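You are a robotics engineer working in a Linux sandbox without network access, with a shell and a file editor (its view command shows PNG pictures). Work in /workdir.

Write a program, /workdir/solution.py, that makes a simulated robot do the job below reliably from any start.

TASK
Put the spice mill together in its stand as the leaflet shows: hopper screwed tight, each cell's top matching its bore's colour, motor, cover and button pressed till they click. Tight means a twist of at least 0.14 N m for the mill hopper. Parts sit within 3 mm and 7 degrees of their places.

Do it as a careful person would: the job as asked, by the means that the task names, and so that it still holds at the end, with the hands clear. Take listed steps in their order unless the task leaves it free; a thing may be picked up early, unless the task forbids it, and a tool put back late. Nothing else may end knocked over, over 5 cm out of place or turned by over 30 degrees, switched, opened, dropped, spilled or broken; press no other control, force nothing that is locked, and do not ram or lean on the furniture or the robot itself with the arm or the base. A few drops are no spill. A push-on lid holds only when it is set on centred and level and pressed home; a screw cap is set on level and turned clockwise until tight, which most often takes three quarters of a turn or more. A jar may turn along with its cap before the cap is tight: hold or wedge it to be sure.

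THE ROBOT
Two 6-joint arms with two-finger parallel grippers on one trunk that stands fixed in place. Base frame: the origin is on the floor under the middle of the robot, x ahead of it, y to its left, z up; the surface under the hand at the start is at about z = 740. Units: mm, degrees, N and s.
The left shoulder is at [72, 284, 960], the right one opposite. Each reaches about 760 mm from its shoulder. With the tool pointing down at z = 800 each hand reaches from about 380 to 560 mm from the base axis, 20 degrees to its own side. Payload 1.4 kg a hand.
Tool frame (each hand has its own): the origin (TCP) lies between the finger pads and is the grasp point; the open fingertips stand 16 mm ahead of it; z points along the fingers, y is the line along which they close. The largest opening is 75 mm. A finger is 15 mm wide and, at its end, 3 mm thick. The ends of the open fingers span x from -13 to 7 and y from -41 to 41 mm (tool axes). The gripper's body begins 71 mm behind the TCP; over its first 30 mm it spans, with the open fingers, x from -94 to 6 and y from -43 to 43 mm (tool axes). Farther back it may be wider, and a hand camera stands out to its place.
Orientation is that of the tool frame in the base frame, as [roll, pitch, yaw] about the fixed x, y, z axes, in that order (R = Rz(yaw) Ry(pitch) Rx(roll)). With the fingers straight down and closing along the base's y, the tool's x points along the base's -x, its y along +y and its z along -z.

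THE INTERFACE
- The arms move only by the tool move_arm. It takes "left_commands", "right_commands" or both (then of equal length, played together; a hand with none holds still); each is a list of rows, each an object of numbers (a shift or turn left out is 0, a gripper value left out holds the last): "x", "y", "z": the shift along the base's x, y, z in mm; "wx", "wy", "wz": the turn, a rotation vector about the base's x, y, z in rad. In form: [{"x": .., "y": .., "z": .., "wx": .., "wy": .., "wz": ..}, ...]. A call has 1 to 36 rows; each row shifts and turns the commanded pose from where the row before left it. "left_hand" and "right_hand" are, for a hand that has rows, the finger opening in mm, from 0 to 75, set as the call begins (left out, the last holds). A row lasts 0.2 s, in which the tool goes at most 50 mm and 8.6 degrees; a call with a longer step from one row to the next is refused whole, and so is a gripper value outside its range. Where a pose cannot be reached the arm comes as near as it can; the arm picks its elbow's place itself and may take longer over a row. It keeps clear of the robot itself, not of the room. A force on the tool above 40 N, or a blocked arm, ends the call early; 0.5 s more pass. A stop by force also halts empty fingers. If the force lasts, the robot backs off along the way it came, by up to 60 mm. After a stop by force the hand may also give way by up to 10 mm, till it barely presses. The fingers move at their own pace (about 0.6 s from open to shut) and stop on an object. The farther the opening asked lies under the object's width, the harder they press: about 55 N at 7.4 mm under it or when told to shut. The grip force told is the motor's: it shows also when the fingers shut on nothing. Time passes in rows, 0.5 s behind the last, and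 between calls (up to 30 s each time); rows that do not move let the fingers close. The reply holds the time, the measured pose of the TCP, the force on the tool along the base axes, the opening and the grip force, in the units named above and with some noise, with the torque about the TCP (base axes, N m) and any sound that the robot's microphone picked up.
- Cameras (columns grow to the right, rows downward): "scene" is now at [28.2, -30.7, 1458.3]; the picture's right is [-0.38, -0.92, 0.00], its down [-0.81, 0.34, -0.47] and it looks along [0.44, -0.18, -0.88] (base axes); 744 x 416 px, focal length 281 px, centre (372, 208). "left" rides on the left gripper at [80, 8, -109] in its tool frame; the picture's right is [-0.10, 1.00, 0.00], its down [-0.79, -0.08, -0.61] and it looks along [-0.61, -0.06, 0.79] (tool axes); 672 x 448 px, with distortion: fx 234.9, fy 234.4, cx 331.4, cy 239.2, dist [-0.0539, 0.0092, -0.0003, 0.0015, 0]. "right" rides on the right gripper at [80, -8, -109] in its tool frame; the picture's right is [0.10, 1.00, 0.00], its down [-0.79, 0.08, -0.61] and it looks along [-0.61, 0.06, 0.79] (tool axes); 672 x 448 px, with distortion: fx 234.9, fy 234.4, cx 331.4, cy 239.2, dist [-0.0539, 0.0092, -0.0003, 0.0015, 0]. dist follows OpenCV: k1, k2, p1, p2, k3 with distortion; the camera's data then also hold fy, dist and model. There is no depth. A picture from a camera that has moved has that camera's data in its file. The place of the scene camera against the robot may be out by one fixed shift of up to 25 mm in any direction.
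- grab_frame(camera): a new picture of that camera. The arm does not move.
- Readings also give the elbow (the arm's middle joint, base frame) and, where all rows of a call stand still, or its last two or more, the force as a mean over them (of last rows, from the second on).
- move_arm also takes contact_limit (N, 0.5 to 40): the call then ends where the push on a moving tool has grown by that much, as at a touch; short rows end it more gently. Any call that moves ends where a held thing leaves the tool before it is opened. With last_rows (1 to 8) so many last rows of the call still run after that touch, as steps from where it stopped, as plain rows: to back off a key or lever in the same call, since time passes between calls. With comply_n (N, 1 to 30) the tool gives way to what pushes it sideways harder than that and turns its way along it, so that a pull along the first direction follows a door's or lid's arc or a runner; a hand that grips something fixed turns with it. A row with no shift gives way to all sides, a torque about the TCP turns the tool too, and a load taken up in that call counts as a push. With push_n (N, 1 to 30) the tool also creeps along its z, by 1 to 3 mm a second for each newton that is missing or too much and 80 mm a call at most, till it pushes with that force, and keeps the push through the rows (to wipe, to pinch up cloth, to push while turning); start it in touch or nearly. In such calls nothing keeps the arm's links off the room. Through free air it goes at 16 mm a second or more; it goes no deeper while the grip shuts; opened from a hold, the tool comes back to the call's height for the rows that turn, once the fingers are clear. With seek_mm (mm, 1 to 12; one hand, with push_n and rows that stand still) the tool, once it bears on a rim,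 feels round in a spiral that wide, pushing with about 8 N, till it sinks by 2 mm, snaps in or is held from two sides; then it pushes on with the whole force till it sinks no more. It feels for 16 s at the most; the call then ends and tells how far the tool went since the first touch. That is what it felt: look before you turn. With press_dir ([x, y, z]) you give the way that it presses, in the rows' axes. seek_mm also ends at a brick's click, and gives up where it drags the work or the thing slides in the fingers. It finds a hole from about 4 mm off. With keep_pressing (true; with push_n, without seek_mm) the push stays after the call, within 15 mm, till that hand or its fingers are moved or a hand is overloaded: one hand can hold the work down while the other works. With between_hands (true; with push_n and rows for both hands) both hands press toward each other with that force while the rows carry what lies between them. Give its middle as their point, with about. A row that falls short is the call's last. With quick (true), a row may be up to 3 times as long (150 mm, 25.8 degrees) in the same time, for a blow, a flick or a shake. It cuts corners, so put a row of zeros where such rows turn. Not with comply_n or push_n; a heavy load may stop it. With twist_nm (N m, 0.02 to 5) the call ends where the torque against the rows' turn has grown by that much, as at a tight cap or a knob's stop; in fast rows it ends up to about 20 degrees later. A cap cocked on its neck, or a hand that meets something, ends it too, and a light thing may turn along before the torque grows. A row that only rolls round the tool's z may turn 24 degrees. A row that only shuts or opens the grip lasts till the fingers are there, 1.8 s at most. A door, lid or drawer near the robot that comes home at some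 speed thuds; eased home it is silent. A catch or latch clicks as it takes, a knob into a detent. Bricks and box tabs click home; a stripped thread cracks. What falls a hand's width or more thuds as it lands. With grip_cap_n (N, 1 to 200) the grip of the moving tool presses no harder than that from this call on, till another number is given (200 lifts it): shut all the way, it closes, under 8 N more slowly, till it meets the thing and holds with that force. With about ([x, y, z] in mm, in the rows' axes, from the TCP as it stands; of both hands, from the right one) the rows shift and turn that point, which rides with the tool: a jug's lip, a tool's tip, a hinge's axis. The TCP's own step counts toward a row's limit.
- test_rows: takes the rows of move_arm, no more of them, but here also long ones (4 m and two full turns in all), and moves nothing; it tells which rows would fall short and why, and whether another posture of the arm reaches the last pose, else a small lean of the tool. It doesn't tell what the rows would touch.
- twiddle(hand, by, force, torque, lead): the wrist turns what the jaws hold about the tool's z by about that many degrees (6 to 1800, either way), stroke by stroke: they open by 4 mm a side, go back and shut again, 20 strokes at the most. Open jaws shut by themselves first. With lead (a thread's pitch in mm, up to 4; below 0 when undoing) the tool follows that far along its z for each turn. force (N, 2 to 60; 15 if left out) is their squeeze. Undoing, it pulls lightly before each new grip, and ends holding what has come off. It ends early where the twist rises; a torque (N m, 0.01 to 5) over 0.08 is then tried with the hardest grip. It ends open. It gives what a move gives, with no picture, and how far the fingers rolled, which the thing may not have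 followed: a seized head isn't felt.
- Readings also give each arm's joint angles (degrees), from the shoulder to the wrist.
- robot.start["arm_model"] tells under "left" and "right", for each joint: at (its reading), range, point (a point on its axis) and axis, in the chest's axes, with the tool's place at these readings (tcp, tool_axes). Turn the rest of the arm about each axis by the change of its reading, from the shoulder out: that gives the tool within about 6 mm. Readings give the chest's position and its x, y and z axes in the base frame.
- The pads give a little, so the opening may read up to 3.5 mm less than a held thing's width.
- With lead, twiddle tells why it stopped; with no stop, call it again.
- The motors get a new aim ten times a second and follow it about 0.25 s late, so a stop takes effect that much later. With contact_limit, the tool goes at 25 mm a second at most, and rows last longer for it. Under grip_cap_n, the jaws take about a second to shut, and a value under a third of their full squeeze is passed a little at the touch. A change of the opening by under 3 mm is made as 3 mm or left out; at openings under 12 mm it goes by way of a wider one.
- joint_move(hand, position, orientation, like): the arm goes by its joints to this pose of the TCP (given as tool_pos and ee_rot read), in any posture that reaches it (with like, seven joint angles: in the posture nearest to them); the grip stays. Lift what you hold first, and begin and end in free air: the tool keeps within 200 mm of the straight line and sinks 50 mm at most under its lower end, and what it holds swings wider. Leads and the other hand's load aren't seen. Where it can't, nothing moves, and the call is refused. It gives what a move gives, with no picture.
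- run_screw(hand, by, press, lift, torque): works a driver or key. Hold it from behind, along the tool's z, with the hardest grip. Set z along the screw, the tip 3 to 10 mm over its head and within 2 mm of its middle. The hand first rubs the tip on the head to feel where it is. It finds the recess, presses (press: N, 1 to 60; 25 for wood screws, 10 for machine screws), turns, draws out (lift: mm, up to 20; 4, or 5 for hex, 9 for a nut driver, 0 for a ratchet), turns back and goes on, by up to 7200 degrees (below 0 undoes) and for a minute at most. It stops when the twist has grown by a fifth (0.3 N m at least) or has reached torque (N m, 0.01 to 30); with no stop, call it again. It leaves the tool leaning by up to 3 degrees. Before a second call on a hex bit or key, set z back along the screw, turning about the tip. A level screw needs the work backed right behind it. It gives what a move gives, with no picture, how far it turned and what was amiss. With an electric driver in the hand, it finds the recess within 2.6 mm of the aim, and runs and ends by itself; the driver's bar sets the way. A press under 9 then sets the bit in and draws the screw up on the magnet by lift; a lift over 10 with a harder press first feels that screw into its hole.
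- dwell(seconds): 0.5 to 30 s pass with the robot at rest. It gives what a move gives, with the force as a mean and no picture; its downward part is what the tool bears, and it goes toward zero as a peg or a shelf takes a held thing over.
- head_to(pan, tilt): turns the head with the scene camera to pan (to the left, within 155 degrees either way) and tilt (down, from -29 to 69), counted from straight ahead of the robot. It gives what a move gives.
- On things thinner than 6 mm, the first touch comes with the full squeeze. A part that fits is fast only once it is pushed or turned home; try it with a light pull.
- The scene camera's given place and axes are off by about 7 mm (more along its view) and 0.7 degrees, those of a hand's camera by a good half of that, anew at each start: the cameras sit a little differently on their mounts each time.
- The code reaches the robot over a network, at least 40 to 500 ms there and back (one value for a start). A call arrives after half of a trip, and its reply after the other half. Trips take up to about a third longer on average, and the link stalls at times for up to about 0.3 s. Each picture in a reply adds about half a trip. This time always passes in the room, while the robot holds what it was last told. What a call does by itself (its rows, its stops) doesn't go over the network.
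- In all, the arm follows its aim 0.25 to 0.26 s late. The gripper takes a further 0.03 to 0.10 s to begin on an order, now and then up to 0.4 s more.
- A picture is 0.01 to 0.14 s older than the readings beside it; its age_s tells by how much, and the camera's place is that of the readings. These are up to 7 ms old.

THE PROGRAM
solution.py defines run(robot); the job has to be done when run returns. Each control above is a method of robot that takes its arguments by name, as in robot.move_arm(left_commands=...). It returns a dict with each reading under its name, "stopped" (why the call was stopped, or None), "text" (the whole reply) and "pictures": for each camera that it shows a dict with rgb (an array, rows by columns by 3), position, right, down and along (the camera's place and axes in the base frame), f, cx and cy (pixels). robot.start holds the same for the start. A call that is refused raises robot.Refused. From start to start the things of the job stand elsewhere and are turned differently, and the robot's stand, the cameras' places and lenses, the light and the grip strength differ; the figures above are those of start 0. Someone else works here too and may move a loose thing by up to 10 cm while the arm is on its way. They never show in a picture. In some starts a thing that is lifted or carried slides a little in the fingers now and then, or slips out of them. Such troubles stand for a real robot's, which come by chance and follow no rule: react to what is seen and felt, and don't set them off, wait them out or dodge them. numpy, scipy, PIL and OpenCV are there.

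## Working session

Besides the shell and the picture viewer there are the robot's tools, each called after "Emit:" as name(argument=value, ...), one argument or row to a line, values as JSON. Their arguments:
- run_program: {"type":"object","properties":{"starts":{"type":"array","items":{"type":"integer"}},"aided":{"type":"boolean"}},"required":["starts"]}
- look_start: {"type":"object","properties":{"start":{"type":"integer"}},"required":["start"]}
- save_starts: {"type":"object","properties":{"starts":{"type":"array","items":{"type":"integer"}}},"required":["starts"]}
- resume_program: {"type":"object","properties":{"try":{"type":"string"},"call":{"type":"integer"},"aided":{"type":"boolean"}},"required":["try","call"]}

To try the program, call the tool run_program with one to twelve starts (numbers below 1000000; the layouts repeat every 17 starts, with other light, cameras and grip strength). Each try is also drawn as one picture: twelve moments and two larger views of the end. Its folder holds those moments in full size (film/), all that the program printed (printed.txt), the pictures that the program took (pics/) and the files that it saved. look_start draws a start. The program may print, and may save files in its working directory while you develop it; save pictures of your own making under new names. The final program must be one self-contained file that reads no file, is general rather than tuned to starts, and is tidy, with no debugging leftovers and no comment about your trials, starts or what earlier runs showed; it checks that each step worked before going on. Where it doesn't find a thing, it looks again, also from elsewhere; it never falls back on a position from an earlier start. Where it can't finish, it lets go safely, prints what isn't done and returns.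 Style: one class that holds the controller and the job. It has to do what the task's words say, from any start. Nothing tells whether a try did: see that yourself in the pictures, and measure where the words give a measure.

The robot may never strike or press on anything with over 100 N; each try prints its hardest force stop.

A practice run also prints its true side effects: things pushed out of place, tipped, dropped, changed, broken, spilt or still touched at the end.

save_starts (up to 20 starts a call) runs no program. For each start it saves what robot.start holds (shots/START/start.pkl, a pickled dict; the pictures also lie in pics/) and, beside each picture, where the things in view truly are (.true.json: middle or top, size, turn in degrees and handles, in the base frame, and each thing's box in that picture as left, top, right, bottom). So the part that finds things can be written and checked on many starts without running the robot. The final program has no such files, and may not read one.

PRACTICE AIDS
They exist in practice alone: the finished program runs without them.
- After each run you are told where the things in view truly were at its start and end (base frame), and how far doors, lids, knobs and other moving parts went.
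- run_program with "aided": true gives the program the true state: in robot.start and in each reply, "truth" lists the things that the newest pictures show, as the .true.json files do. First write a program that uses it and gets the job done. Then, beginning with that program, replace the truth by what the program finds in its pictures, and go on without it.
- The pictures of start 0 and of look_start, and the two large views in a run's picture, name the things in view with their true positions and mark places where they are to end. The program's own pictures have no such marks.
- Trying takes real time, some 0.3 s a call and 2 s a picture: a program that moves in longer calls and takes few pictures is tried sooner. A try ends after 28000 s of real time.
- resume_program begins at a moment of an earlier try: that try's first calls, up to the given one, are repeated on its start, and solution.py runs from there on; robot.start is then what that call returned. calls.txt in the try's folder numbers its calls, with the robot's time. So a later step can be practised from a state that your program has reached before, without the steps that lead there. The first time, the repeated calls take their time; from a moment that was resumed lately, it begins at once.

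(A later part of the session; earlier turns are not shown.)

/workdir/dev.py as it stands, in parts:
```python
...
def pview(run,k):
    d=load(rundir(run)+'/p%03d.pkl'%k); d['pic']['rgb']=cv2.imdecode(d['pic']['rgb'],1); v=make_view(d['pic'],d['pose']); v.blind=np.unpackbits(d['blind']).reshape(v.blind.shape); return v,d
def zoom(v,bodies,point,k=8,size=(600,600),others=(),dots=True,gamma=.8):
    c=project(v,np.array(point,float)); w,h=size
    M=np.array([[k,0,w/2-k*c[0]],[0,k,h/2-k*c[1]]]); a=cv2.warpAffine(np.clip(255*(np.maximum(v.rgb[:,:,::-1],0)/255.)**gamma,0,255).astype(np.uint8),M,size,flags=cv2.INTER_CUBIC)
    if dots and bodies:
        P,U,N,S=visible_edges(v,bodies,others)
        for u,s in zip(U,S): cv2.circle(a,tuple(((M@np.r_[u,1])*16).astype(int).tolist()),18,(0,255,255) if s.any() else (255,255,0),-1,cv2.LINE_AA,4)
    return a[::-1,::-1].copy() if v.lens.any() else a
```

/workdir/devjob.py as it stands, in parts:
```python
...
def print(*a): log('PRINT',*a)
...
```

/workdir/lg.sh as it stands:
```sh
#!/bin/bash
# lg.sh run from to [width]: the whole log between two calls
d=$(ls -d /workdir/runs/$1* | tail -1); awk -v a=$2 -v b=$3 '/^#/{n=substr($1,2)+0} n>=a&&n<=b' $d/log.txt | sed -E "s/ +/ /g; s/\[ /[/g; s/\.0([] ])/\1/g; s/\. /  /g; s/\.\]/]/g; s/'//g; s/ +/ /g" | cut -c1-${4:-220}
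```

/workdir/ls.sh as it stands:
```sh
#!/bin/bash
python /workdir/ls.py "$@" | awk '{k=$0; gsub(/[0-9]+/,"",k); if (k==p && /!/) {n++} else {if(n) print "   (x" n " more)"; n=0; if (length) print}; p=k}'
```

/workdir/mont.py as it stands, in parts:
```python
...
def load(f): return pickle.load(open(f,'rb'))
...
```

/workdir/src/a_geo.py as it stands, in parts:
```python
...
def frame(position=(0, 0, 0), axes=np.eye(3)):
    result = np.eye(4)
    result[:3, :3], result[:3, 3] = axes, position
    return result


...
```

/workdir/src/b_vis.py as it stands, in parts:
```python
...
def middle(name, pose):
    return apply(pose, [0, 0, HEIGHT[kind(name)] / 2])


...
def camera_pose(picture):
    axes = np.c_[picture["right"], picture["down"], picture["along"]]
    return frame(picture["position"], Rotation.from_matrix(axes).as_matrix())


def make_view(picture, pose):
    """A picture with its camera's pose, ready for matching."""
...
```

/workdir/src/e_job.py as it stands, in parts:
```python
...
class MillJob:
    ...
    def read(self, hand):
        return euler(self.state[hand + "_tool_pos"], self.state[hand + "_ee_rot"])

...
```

```bash
cd /workdir; ./ls.sh 039 | sed -E 's/ proud / p/g; s/ t0//g'|cut -c1-200
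```

```text
== 039_start0
stand_0: R20
foot_29: R38 c2 sink-1 p0.0/0.78 z770
cone_55: R20 c2 sink-1 p0.6/0.86 z793
hopper_91: R20 c3 sink+0 p4.9/0.76 z809 p0.7/0.63 z804
motor_165: R20 c3 sink-1 p2.1/0.76spin+1 z847
cell0_212: R0 R-30 c2 sink-1 p-0.3/0.75ok z870
cell1_255: R0 R-30 c6 sink-2 p-0.3/0.77ok z870
cell2_326: D[cell2] R0 #333 <plan<plan<take<fetch<insert> ! no way to grasp the cell.
cell2_333: #337 <plan<plan<take<fetch<insert> ! no way to grasp the cell.
cell2_337: R0 #348 <note_slip<play<line<take<fetch<insert> ! the cell slipped out of the fingers.
cell2_348: D[cell2] d[cell2] d[] R10 #363 <refute<expect<take<fetch<insert> ! the cell is not where it seemed to be.
cell2_363: D[cell2] d[] R20 #370 <refute<expect<take<fetch<insert> ! the cell is not where it seemed to be.
cell2_370: D[cell2] d[cell2] d[] R-20 #382 <refute<expect<take<fetch<insert> ! the cell is not where it seemed to be.
cell2_382: D[cell2] d[] R-30 #388 <refute<expect<take<fetch<insert> ! the cell is not where it seemed to be.
cell2_388: D[cell2] d[] R0 #394 <refute<expect<take<fetch<insert> ! the cell is not where it seemed to be.
cell2_394: D[cell2] d[cell2] d[] L-10 #407 <refute<expect<take<fetch<insert> ! the cell is not where it seemed to be.
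cell2_407: D[cell2] d[] R-20 #414 <refute<expect<take<fetch<insert> ! the cell is not where it seemed to be. ! cell2, cell3, cover, button
END real 1350 cpu 322
== 039_start1
stand_0: L20
foot_27: L45 L38 c2 sink-0 p0.2/0.69 z770
cone_62: D[cover] L20 c1 sink-0 p0.2/0.73 z793
hopper_89: D[cover] L20 c2 sink-1 p4.8/0.71 z809 p0.0/0.54 z804
motor_154: D[cover] R30 c4 sink-0 p1.9/0.65spin-3 z847
cell0_212: D[cover] R10 R-30 c4 sink+0 p-0.6/0.60ok z870
cell1_267: D[cover] R10 R-30 c3 sink+0 p0.4/0.50ok z870
cell2_324: D[cover] R0 R10 R-20 R-30 c3 sink-2 p1.9/0.62ok z866 t180
cell3_373: D[cover] R10 R0 R-30 c4 sink-0 p-1.2/0.55ok z866 t180
cover_430: D[cover] L-20 c2 sink-10 c1 sink+3 p1.3/0.67 z870
button_483: L20 c1 sink+1 p2.2/0.79 z911
END real 1103 cpu 103
== 039_start10
stand_0: D[cone] L20 #17 <note_slip<play<travel<set_down<place_stand> ! the stand slipped out of the fingers.
stand_17: D[cone,stand] L20 #32 <note_slip<play<line<take<fetch<place_stand> ! the stand slipped out of the fingers.
stand_32: D[stand] L20
foot_59: L20 c1 sink-1 p0.3/0.67 z770
cone_82: L55 c2 sink-1 p0.7/0.56 z793
hopper_111: R20 c3 sink+1 p4.8/0.65 z809 p-0.4/0.64 z804
motor_191: L38 c2 sink-1 p1.3/0.62spin+3 z847
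cell0_232: R0 #245 <note_slip<play<travel<set_down<set_aside<fetch<insert> ! the cell slipped out of the fingers.
cell0_245: D[cell0] R-20 c3 sink-2 p-0.0/0.71ok z870
cell1_278: R0 R10 R-30 c3 sink-0 p0.0/0.64ok z870
cell2_339: R0 R-20 R-30 c2 sink+0 p0.1/0.68ok z866 t180
cell3_385: R10 R0 R-30 c3 sink-0 p-0.1/0.50ok z866 t180
cover_438: R20 R-30 c3 sink+3 p1.9/0.71 z870
button_501: L20 c2 sink+1 p0.9/0.72 z909
END real 1173 cpu 105
== 039_start5
stand_0: L20
foot_28: L38 c2 sink-0 p-0.1/0.70 z770
cone_60: R38 c1 sink-1 p0.5/0.56 z793
hopper_85: R20 c2 sink-1 p4.7/0.71 z809 p0.5/0.55 z804
motor_151: L30 c2 sink+0 p2.3/0.73spin+0 z847
cell0_197: L0 L10 L-30 c2 sink-8 c1 sink-9 c7 #297 <insert> ! the cell does not go into its seat.
cell0_297: L-30 L-20 c2 sink+0 p0.3/0.64ok z870
cell1_326: L10 L-30 c5 sink-2 p-0.2/0.67ok z870
cell2_392: L10 L-30 c2 sink-1 p0.4/0.52ok z866 t180
cell3_436: L10 L-30 c2 sink-1 p-1.2/0.55ok z866 t180
cover_483: R-20 c2 sink-10 c1 sink+3 p1.7/0.74 z870
button_536: L20 c2 sink+1 p2.5/0.83 z911
END real 1213 cpu 109
== 039_start6
stand_0: L20
foot_29: L30 c3 sink-2 p-0.1/0.75 z770
cone_67: L38 c2 sink-1 p0.3/0.64 z793
hopper_94: L30 c2 sink+1 p4.1/0.70 z809 p0.8/0.68 z804
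motor_163: R20 c1 sink-0 p1.8/0.64spin+0 z847
cell0_204: L10 L0 L-30 c3 sink-0 p-0.5/0.74ok z870
cell1_262: L0 L10 L-30 c5 sink-2 p-0.0/0.80ok z870
cell2_328: L0 L-30 c5 sink-0 p5.6/0.61ok z866 t180 p-0.1/0.78ok z866 t180
cell3_399: L10 L-20 L-30 c3 sink+0 p0.8/0.59ok z866 t180
cover_454: L-30 c4 sink+2 p1.8/0.83 z870
button_509: R20 c2 sink-0 p-3.5/0.72 z911
END real 1115 cpu 96
== 039_start7
stand_0: R20
foot_29: L20 c1 sink-0 p0.1/0.73 z770
cone_55: L30 c1 sink-1 p0.4/0.63 z793
hopper_81: R30 c4 sink+0 p4.9/0.67 z809 p-0.1/0.67 z804
motor_157: L30 c2 sink-0 p1.9/0.66spin+2 z847
cell0_203: R0 R-20 c2 sink+1 p0.1/0.67ok z870
cell1_250: R0 R-30 #277 <take<fetch<insert> ! the fingers did not close on the cell.
cell1_277: R-20 R-30 c7 sink+0 p-0.1/0.73ok z870
cell2_328: R0 R-20 R-30 c3 sink-1 p1.0/0.75ok z866 t180
cell3_383: R0 R-30 c3 sink-6 c3 sink+0 pNone/0.00ok z866 t180 p0.2/0.74ok z866 t180
cover_450: R30 #455 <refute<expect<take<fetch<insert> ! the cover is not where it seemed to be.
cover_455: D[cover] R30 #459 <refute<expect<take<fetch<insert> ! the cover is not where it seemed to be.
   (x1 more)
cover_463: D[cover] d[cover] #484 <find<fetch<insert> ! the cover is nowhere to be seen.
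cover_484: D[cover] d[cover] d[] R20 #492 <refute<expect<take<fetch<insert> ! the cover is not where it seemed to be.
cover_492: D[cover] d[cover] #513 <find<fetch<insert> ! the cover is nowhere to be seen.
cover_513: D[cover] d[] #517 <refute<plan<plan<take<fetch<insert> ! the cover is not where it seemed to be.
cover_517: D[cover] d[cover] #538 <find<fetch<insert> ! the cover is nowhere to be seen.
cover_538: D[cover] d[cover] d[] R40 R30 #548 <refute<expect<take<fetch<insert> ! the cover is not where it seemed to be.
cover_548: D[cover] d[cover] d[] R10 #570 <refute<expect<take<fetch<insert> ! the cover is not where it seemed to be. ! cover, button
END real 1754 cpu 438
== 039_start8
stand_0: L20
foot_28: L20 L10 c1 sink-1 p0.3/0.74 z770
cone_55: L30 c1 sink-1 p0.2/0.68 z793
hopper_84: L20 c3 sink-0 p4.7/0.75 z809 p0.7/0.68 z804
motor_159: L30 c1 sink-0 p1.4/0.74spin-0 z847
cell0_198: R0 R-20 R-30 c2 sink-1 p0.4/0.62ok z870
cell1_247: L10 L-30 c4 sink+1 p-0.1/0.81ok z870
cell2_308: R10 R-30 c3 sink-0 p0.8/0.64ok z866 t180
cell3_355: R10 R-30 R-20 #385 <note_slip<play<travel<insert> ! the cell slipped out of the fingers.
cell3_385: D[cell3] R-30 c4 sink+0 p9.7/0.57ok z866 t180 p0.0/0.63ok z866 t180
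cover_422: R-20 c3 sink+0 p1.9/0.71 z870
button_469: L20 c2 sink+1 p1.9/0.83 z911
END real 1086 cpu 108
== 039_start9
stand_0: L30 #14 <note_slip<play<line<take<fetch<place_stand> ! the stand slipped out of the fingers.
stand_14: D[stand] L30
foot_42: L20 L10 c1 sink-0 p-0.1/0.72 z770
cone_71: L20 c1 sink-0 p0.6/0.74 z793
hopper_96: L38 c3 sink+0 p4.7/0.76 z809 p-0.1/0.69 z804
motor_171: R20 c2 sink-0 p2.2/0.71spin-0 z847
cell0_212: L0 L-30 c3 sink+0 p0.2/0.74ok z870
cell1_260: L10 L-30 c3 sink+1 p0.2/0.83ok z870
cell2_312: R0 R-30 c3 sink-1 p-15.8/0.58ok z866 t180
cell3_362: R10 R-20 #391 <note_slip<play<line<take<fetch<insert> ! the cell slipped out of the fingers.
cell3_391: D[cell3] R-20 R-30 #404 <note_slip<play<travel<insert> ! the cell slipped out of the fingers.
cell3_404: D[cell3] L30 #417 <note_slip<play<travel<set_down<set_aside<fetch<insert> ! the cell slipped out of the fingers.
cell3_417: D[cell3] R-30 c2 sink-1 p1.3/0.59ok z866 t180
cover_447: L0 L-30 c5 sink+4 p1.7/0.71 z870
button_524: R20 R30 c5 sink+1 p2.5/0.76 z911
END real 1285 cpu 129
```

```bash
cd /workdir && ./lg.sh 039_start0 326 353 200 | grep -v "grab"; ./lg.sh 039_start7 450 459 200 | grep -v "^#"; python - <<'E'
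exec(open('dev.py').read())
out=[]
F=sorted(glob.glob('runs/039_start0/scene*.pkl')); 
for f in (F[7],F[-1]):
    pic,truth,sh,things,space,room=load(f); v=make_view(pic,frame(sh)@camera_pose(pic)); out.append(zoom(v,[],[260,-330,740],2.5,(560,420)))
    print(f,[t['centre'] for t in truth if 'cell' in t['name']])
for f in sorted(glob.glob('runs/039_start7/p*.pkl')):
    x=load(f)
    if x['step']=='cover':
        v,d=pview('039_start7',x['k']); t=max(d['fits'],key=lambda t:t['match']); out.append(zoom(v,[('cover',t['pose'])],middle('cover',t['pose']),2.2,(560,420))); break
cv2.imwrite('tmp/a.png',np.hstack(out))
E
```

```text
 locate left [stand, foot, cone, hopper, motor, cell0] m 0.73 moved [-0.6 -1.3 -0.2] axis [0.2 -0 57.3] truth [338 -72 751] t0 y127 est-truth [0.1 -5.3 -1.5] err [9 3.8 -12.2 1.8 1.3 -2.8]
 PROUD cell1 -0.3 m 0.77ok tilt 0.6 truth [349 -78 870] t0 y-87 est-truth [0.8 -3.6 -1.6]
STEP cell2_326 real 780 cpu 70
#327 t666 left=27 left_hand=75 [114.9 563.2 1021.5] [-179.9 5.9 -101.6] F[-0.2 1.2 0.5] T[0.01 -0.01 -0.02] g75.0/0.1
#328 t672 right=23 right_hand=75 [124.3 -532.6 1019.3] [-177.9 0.6 108.3] F[-0.3 1.5 0.1] T[0 0.03 -0.02] g75.0/0.0
 DETECT 0s scene lost [cell2] button [411 -588] [1.8 -2 -0 ]; cover [327 -531] [1.3 0.7 0.5]; cell3 [235 -387] [1.1 3.4 -0 ]
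 DETECT 13s scene lost [] cell2 [251 -322] [1.1 2.1 -0 ]
 plan cell2 right pitch 0 yaw -0 0.0s
#330 t687 right=15 right_hand=75 [247.6 -318.3 835.2] [-178.6 -1.6 -176.8] F[0.27 0.27 0.16] T[0.02 0 -0.01] g75.0/0.0
 locate right [cell2] m 0.58 moved [-13.7 -1.4 -0.1] axis [-55.8 12.8 0 ] truth [250 -324 755] t90 y-104 est-truth [-12.6 0.7 -0.1] err [2.9 -2.5 2.9 1.6 -1 -3.6]
#332 t694 right=23 right_hand=75 [249 -269.2 824.5] [-179.1 12 74.1] F[0.18 0.12 -0.2] T[0.03 0.01 0.02] g75.0/0.0
 locate right [cell2] m 0.58 moved [3 0.2 0.1] axis [-56.1 11.5 0 ] truth [250 -324 755] t90 y-104 est-truth [-9.6 0.9 -0.1] err [1.5 -5.6 2.1 1.6 -1.5 -4.2]
 AT plan < plan < take < fetch < insert
PRINT Trouble: no way to grasp the cell.
STEP cell2_333 real 814 cpu 82
#334 t699 right=19 right_hand=75 [125.1 -530.9 1017.9] [-178 0.2 108.7] F[-0.5 0.4 0.2] T[0 0 -0.01] g75.0/0.0
 DETECT 0s scene lost [] button [409 -590] [0.3 -4 -0 ]; cover [326 -533] [-0.4 -0.9 0.5]; cell3 [233 -387] [-1.5 2.8 -0 ]; cell2 [238 -318] [-11.5 5.7 -0.1]
#336 t705 right=22 right_hand=75 [246.5 -248.7 839.9] [-178.5 11.6 85.3] F[0.27 0.09 0.3] T[0 0.02 0.02] g75.0/0.1
 locate right [cell2] m 0.70 moved [7.4 -8 -0.2] axis [55.7 -13.5 0 ] truth [250 -324 755] t90 y-104 est-truth [-4.2 -2.3 -0.3] err [1 -3.9 4.3 1.6 -1.2 -4.2]
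 AT plan < plan < take < fetch < insert
PRINT Trouble: no way to grasp the cell.
STEP cell2_337 real 822 cpu 83
#338 t710 right=19 right_hand=75 [127.6 -532.1 1016.4] [-178.4 0.6 108.4] F[0.4 0.5 -0.7] T[-0.05 0.04 0] g75.0/0.0
 DETECT 0s scene lost [] button [410 -590] [1.3 -4 -0 ]; cover [327 -533] [0.5 -1 0.5]; cell3 [234 -388] [-0 2.2 -0 ]; cell2 [250 -322] [0.3 2 -0.3]
 plan cell2 right pitch 0 yaw -16 0.0s
#340 t715 right=14 right_hand=75 [250.4 -319.4 832] [-178.7 -0.8 168.6] F[0.31 0.39 0.1] T[0 0.02 -0.01] g75.0/0.0
 locate right [cell2] m 0.74 moved [-1.8 -3.3 -0 ] axis [55.6 -13.7 -0 ] truth [250 -324 755] t90 y-104 est-truth [-1.5 -1.3 -0.3] err [-0.2 -1.4 3.8 1.6 -1 -4.2]
 plan cell2 right pitch 0 yaw -14 0.0s
#342 t718 right=6 right_hand=30 [248.9 -322.5 801.7] [-178.1 -0.8 169.7] F[-0.4 0.19 0.54] T[0.01 -0.01 0.02] g29.6/0.0
 locate right [cell2] m 0.76 moved [0 -0.3 0.1] axis [55.6 -13.8 -0.1] truth [250 -324 755] t90 y-104 est-truth [-1.5 -1.5 -0.2] err [-0.4 -1 2.7 1.5 -1.4 -4.2]
#344 t720 right=3 [249.5 -324.7 785.8] [-178.2 -1 170.2] F[-0.7 0.4 -0.5] T[0.02 0.01 -0.03] g29.6/0.0
#345 t722 right=6 contact_limit=12 [249 -325.1 764.1] [-178.2 -1 170.3] F[1.2 0 3.2] T[0.07 0.05 0] g29.5/0 stopped in row 6 (right hand): CONTACT
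#346 t723 right=1 right_hand=0 [248.6 -324.8 764.3] [-178.3 -1.2 170.3] F[0.11 0.49 0.92] T[-0.03 0.01 0.01] g12.7/55.1
#347 t724 right=3 [249.4 -324.7 777.8] [-178.3 -1 170.3] F[0.3 0 -1.4] T[-0.03 -0.04 0] g12.7/54.9
#348 t726 right=7 [249.5 -324.8 822.9] [-178.3 -1 170.3] F[-0.28 -0.06 -0.82] T[-0.03 0.01 -0.01] g0.0/42.4 heard: thud stopped in row 7 (right hand): the held thing left the tool
 AT note_slip < play < line < take < fetch < insert
PRINT Trouble: the cell slipped out of the fingers.
STEP cell2_348 real 838 cpu 84
#349 t729 right=11 right_hand=75 [126.6 -532.7 1015.9] [-178 0 109.2] F[-0.2 0.7 0.1] T[-0.01 0 -0.02] g74.8/0.0
 DETECT 0s scene lost [cell2] button [410 -591] [1 -4.8 -0 ]; cover [326 -534] [0.3 -1.8 0.5]; cell3 [235 -389] [-0.8 1 -0 ]
 DETECT 12s scene lost [cell2] 
 DETECT 12s scene lost [cell2] 
#351 t757 left=27 [247.1 -3 997.2] [-179.5 9.5 129] F[-1.06 0.94 -0.21] T[-0.02 0 -0.02] g75.0/0.0
 DETECT 5s hand lost [cell2] 
#353 t768 left=23 left_hand=75 [114.2 563.8 1019.1] [179.4 5.5 -100.8] F[0 1.4 0] T[0.01 0.02 0.01] g75.0/0.0
 locate right [stand, foot, cone, hopper, motor, cell0, cell1, cell2] m 0.68 moved [-0.5 -0.7 0.1] axis [-0.3 0.2 57.3] truth [321 59 751] t0 y36 est-truth [1.1 5.3 -0.7] err [3.1 3.9 -14.5 -3.1 4.2 -
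 PROUD cell3 0.2 m 0.74ok tilt 0.7 truth [333 57 866] t180 y154 est-truth [0.2 6 -0.6]
STEP cover_450 real 1007 cpu 87
 DETECT 0s scene lost [] button [551 -160] [-1.4 5.4 -0 ]; cover [644 -236] [-2.1 4.9 0.5]
 plan cover right pitch 30 yaw -22 0.1s
 locate right [cover] m 0.33 moved [0 0 0] axis [-53 21.8 0 ] truth [646 -241 765] t90 y-22 est-truth [-2.1 4.9 0.5] err [-4.7 7.4 -7.1 -1.4 2.7 -3.1]
 AT refute < expect < take < fetch < insert
PRINT Trouble: the cover is not where it seemed to be.
STEP cover_455 real 1022 cpu 88
 DETECT 0s scene lost [cover] button [551 -159] [-1.4 5.5 -0 ]
 DETECT 10s scene lost [] cover [644 -236] [-2 5 0.5]
 plan cover right pitch 30 yaw -17 0.0s
 locate right [cover] m 0.29 moved [0 0 0] axis [-53.2 21.2 0 ] truth [646 -241 765] t90 y-22 est-truth [-2 5 0.5] err [-4.7 6.7 -5.7 -1.8 2.3 -3 ]
 AT refute < expect < take < fetch < insert
PRINT Trouble: the cover is not where it seemed to be.
STEP cover_459 real 1047 cpu 99
runs/039_start0/scene089.pkl [[349.0, -78.0, 870.0], [250.0, -324.0, 755.0], [326.0, -68.0, 870.0], [234.0, -390.0, 755.0]]
runs/039_start0/scene123.pkl [[349.0, -78.0, 870.0], [326.0, -68.0, 870.0], [236.0, -390.0, 755.0], [247.0, -340.0, 747.0]]
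```

View /workdir/tmp/a.png

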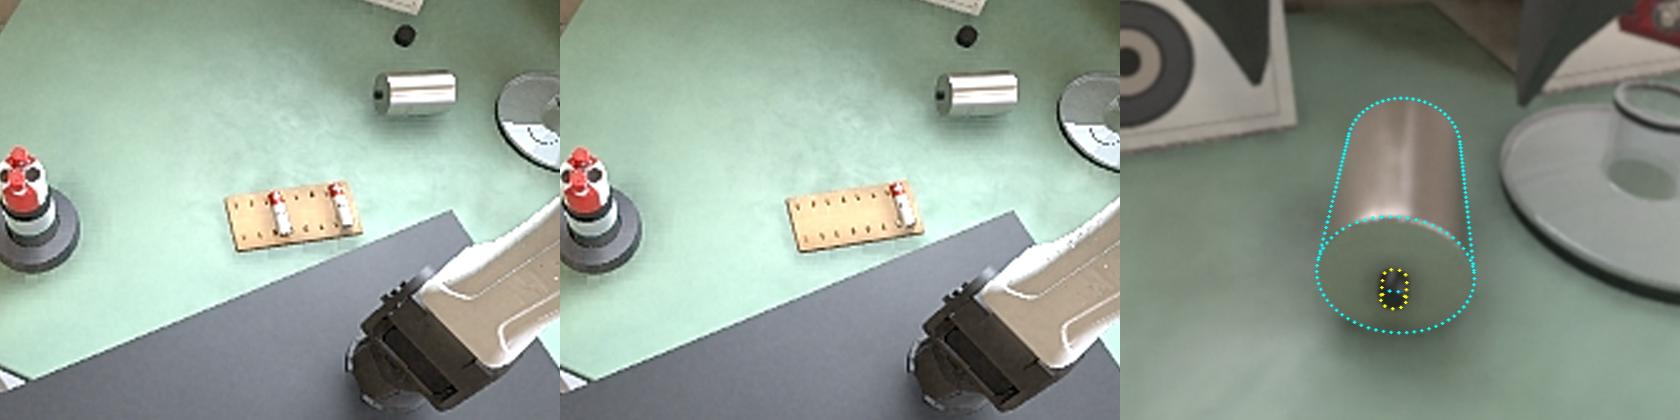

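```bash
cd /workdir && ls && wc -l src/*.py devjob.py && cat src/a_geo.py
```

```text
base.py
cal.py
cal2.py
calf.py
cals.py
dev.py
devjob.py
exp.py
kin.py
lg.sh
lib.py
lq.sh
ls.py
ls.sh
mk.sh
mont.py
old
ov.py
pics
runs
sh.py
shots
solution.py
src
start0
tmp
  148 src/a_geo.py
  321 src/b_vis.py
  176 src/c_find.py
  110 src/d_plan.py
  916 src/e_job.py
   83 devjob.py
 1754 total
from types import SimpleNamespace

import cv2
import numpy as np
from scipy import ndimage
from scipy.spatial.transform import Rotation

HANDS = ("left", "right")
TABLE = 740.0
UP = np.array([0.0, 0.0, 1.0])
inv = np.linalg.inv
norm = np.linalg.norm


# ---------------------------------------------------------------- frames (4 x 4, mm and degrees)

def frame(position=(0, 0, 0), axes=np.eye(3)):
    result = np.eye(4)
    result[:3, :3], result[:3, 3] = axes, position
    return result


def shift(x=0.0, y=0.0, z=0.0):
    return frame((x, y, z))


def turn(x=0.0, y=0.0, z=0.0):
    """The turn given by a rotation vector."""
    return frame(axes=cv2.Rodrigues(np.radians([float(x), float(y), float(z)]))[0])


def euler(position, angles):
    return frame(position, Rotation.from_euler("xyz", angles, degrees=True).as_matrix())


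def apply(pose, points):
    """Points carried by a pose, or by each of a stack of poses."""
    turned = np.asarray(points, float) @ np.swapaxes(pose[..., :3, :3], -1, -2)
    return turned + (pose[:3, 3] if pose.ndim == 2 else pose[..., None, :3, 3])


def unit(vectors):
    return vectors / np.maximum(norm(vectors, axis=-1, keepdims=True), 1e-9)


def offset(start, end):
    """Shift and rotation vector that lead from one pose to another, in base axes."""
    rotation = Rotation.from_matrix(end[:3, :3] @ start[:3, :3].T)
    return np.r_[end[:3, 3] - start[:3, 3], rotation.as_rotvec(degrees=True)]


def moved(pose, step, pivot=None):
    """A pose shifted by step[:3] and turned by step[3:] about its origin or a pivot."""
    spin, result = Rotation.from_rotvec(step[..., 3:], degrees=True).as_matrix(), np.array(pose)
    result[..., :3, :3] = spin @ pose[..., :3, :3]
    result[..., :3, 3] += step[..., :3]
    if pivot is not None:
        result[:3, 3] += (spin - np.eye(3)) @ (pose[:3, 3] - pivot)
    return result


def swing(start, end):
    """The shortest rotation vector from one direction to another."""
    across = np.cross(start, end)
    return unit(across) * np.degrees(np.arctan2(norm(across), start @ end))


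def angle(one, other):
    return np.degrees(np.arctan2(norm(np.cross(one, other)), one @ other))


def heading(vector):
    return np.degrees(np.arctan2(vector[1], vector[0]))


def pointing(position, yaw=0.0, pitch=0.0, roll=0.0):
    """A tool pose with the fingers down, leaning by pitch towards the direction yaw."""
    return frame(position) @ turn(z=yaw) @ turn(y=180 - pitch) @ turn(z=roll)


# ---------------------------------------------------------------- the arms

MIRROR = {"right": np.eye(4), "left": np.diag([1.0, -1, 1, 1])}
SHOULDER = np.array([60.0, -300, 960])
LINKS = (((0, 0, 0), 2), ((20, 0, 0), 1), ((0, 0, 264), 1), ((-60, 0, 245), 1), ((0, 0, 74), 0), ((0, 35.35, 0), 1))
FLANGE = shift(44, 130.95, 0) @ turn(x=-90)
LOWEST = np.array([-148, -88, 20, -88, 2, -118])
HIGHEST = np.array([173, 118, 175, 88, 178, 118])


def chain(hand, joints):
    """The frames of the six joints and of the tool, for a set of joint angles or a stack of them."""
    joints = np.radians(joints)
    pose, frames = frame(SHOULDER), []
    for index, (link, axis) in enumerate(LINKS):
        step, one, other = np.tile(frame(link), (*joints.shape[:-1], 1, 1)), (axis + 1) % 3, (axis + 2) % 3
        step[..., one, one] = step[..., other, other] = np.cos(joints[..., index])
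        step[..., other, one], step[..., one, other] = np.sin(joints[..., index]), -np.sin(joints[..., index])
        pose = pose @ step
        frames.append(pose)
    return MIRROR[hand] @ np.stack(frames + [pose @ FLANGE], -3) @ MIRROR[hand]


def tool_at(hand, joints):
    return chain(hand, joints)[..., -1, :, :]


def joints_for(hand, tool):
    """Joint angles for a tool pose or a stack of them; the elbow is past its limit where the arm is too short."""
    tool = MIRROR[hand] @ tool @ MIRROR[hand] @ inv(FLANGE)
    axes = tool[..., :3, :3]
    x, y, z = np.moveaxis(tool[..., :3, 3] - 35.35 * axes[..., 1] - SHOULDER, -1, 0)
    base = np.arctan2(y, x)
    cos, sin = np.cos(base), np.sin(base)
    ahead = cos * axes[..., 0, 1] + sin * axes[..., 1, 1]
    side = cos[..., None] * axes[..., 1, :] - sin[..., None] * axes[..., 0, :]
    slope = np.arctan2(ahead, axes[..., 2, 1])
    r, z = np.hypot(x, y) - 20 - 74 * np.sin(slope), z - 74 * np.cos(slope)
    fore = np.hypot(60, 245)
    stretch = (r * r + z * z - 264 ** 2 - fore ** 2) / (2 * 264 * fore)
    bend = np.arccos(np.clip(stretch, -1, 1))
    upper = np.arctan2(r, z) - np.arctan2(fore * np.sin(bend), 264 + fore * np.cos(bend))
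    elbow = bend + np.arctan2(60, 245) - np.clip(stretch - 1, 0, 0.3)
    wrist = (slope - upper - elbow + np.pi) % (2 * np.pi) - np.pi
    return np.degrees(np.stack([base, upper, elbow, wrist, np.arccos(np.clip(side[..., 1], -1, 1)),
                                np.arctan2(side[..., 0], -side[..., 2])], -1))


def slack(hand, tool):
    """Degrees left to the nearest joint limit; negative out of reach."""
    joints = joints_for(hand, tool)
    return np.minimum(joints - LOWEST, HIGHEST - joints).min(-1)


def jacobian(hand, tool):
    """How the tool shifts and turns for each degree of each joint."""
    frames = chain(hand, joints_for(hand, tool))
    axes = np.stack([frames[..., index, :3, axis] for index, (_, axis) in enumerate(LINKS)], -2)
    levers = frames[..., 6:, :3, 3] - frames[..., :6, :3, 3]
    return np.swapaxes(np.concatenate([np.radians(np.cross(axes, levers)), axes], -1), -1, -2)


def error_map(hand, tool):
    """The error of a read tool pose per unit of six joint offsets and of six local shifts and turns."""
    usual = jacobian(hand, MIRROR[hand] @ pointing((430, -50, 800), 35) @ MIRROR[hand])
    by_joints = jacobian(hand, tool) - usual * np.repeat([1, 0], 3)[:, None]
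    return np.concatenate([by_joints, np.broadcast_to(np.eye(6), by_joints.shape)], -1)
```

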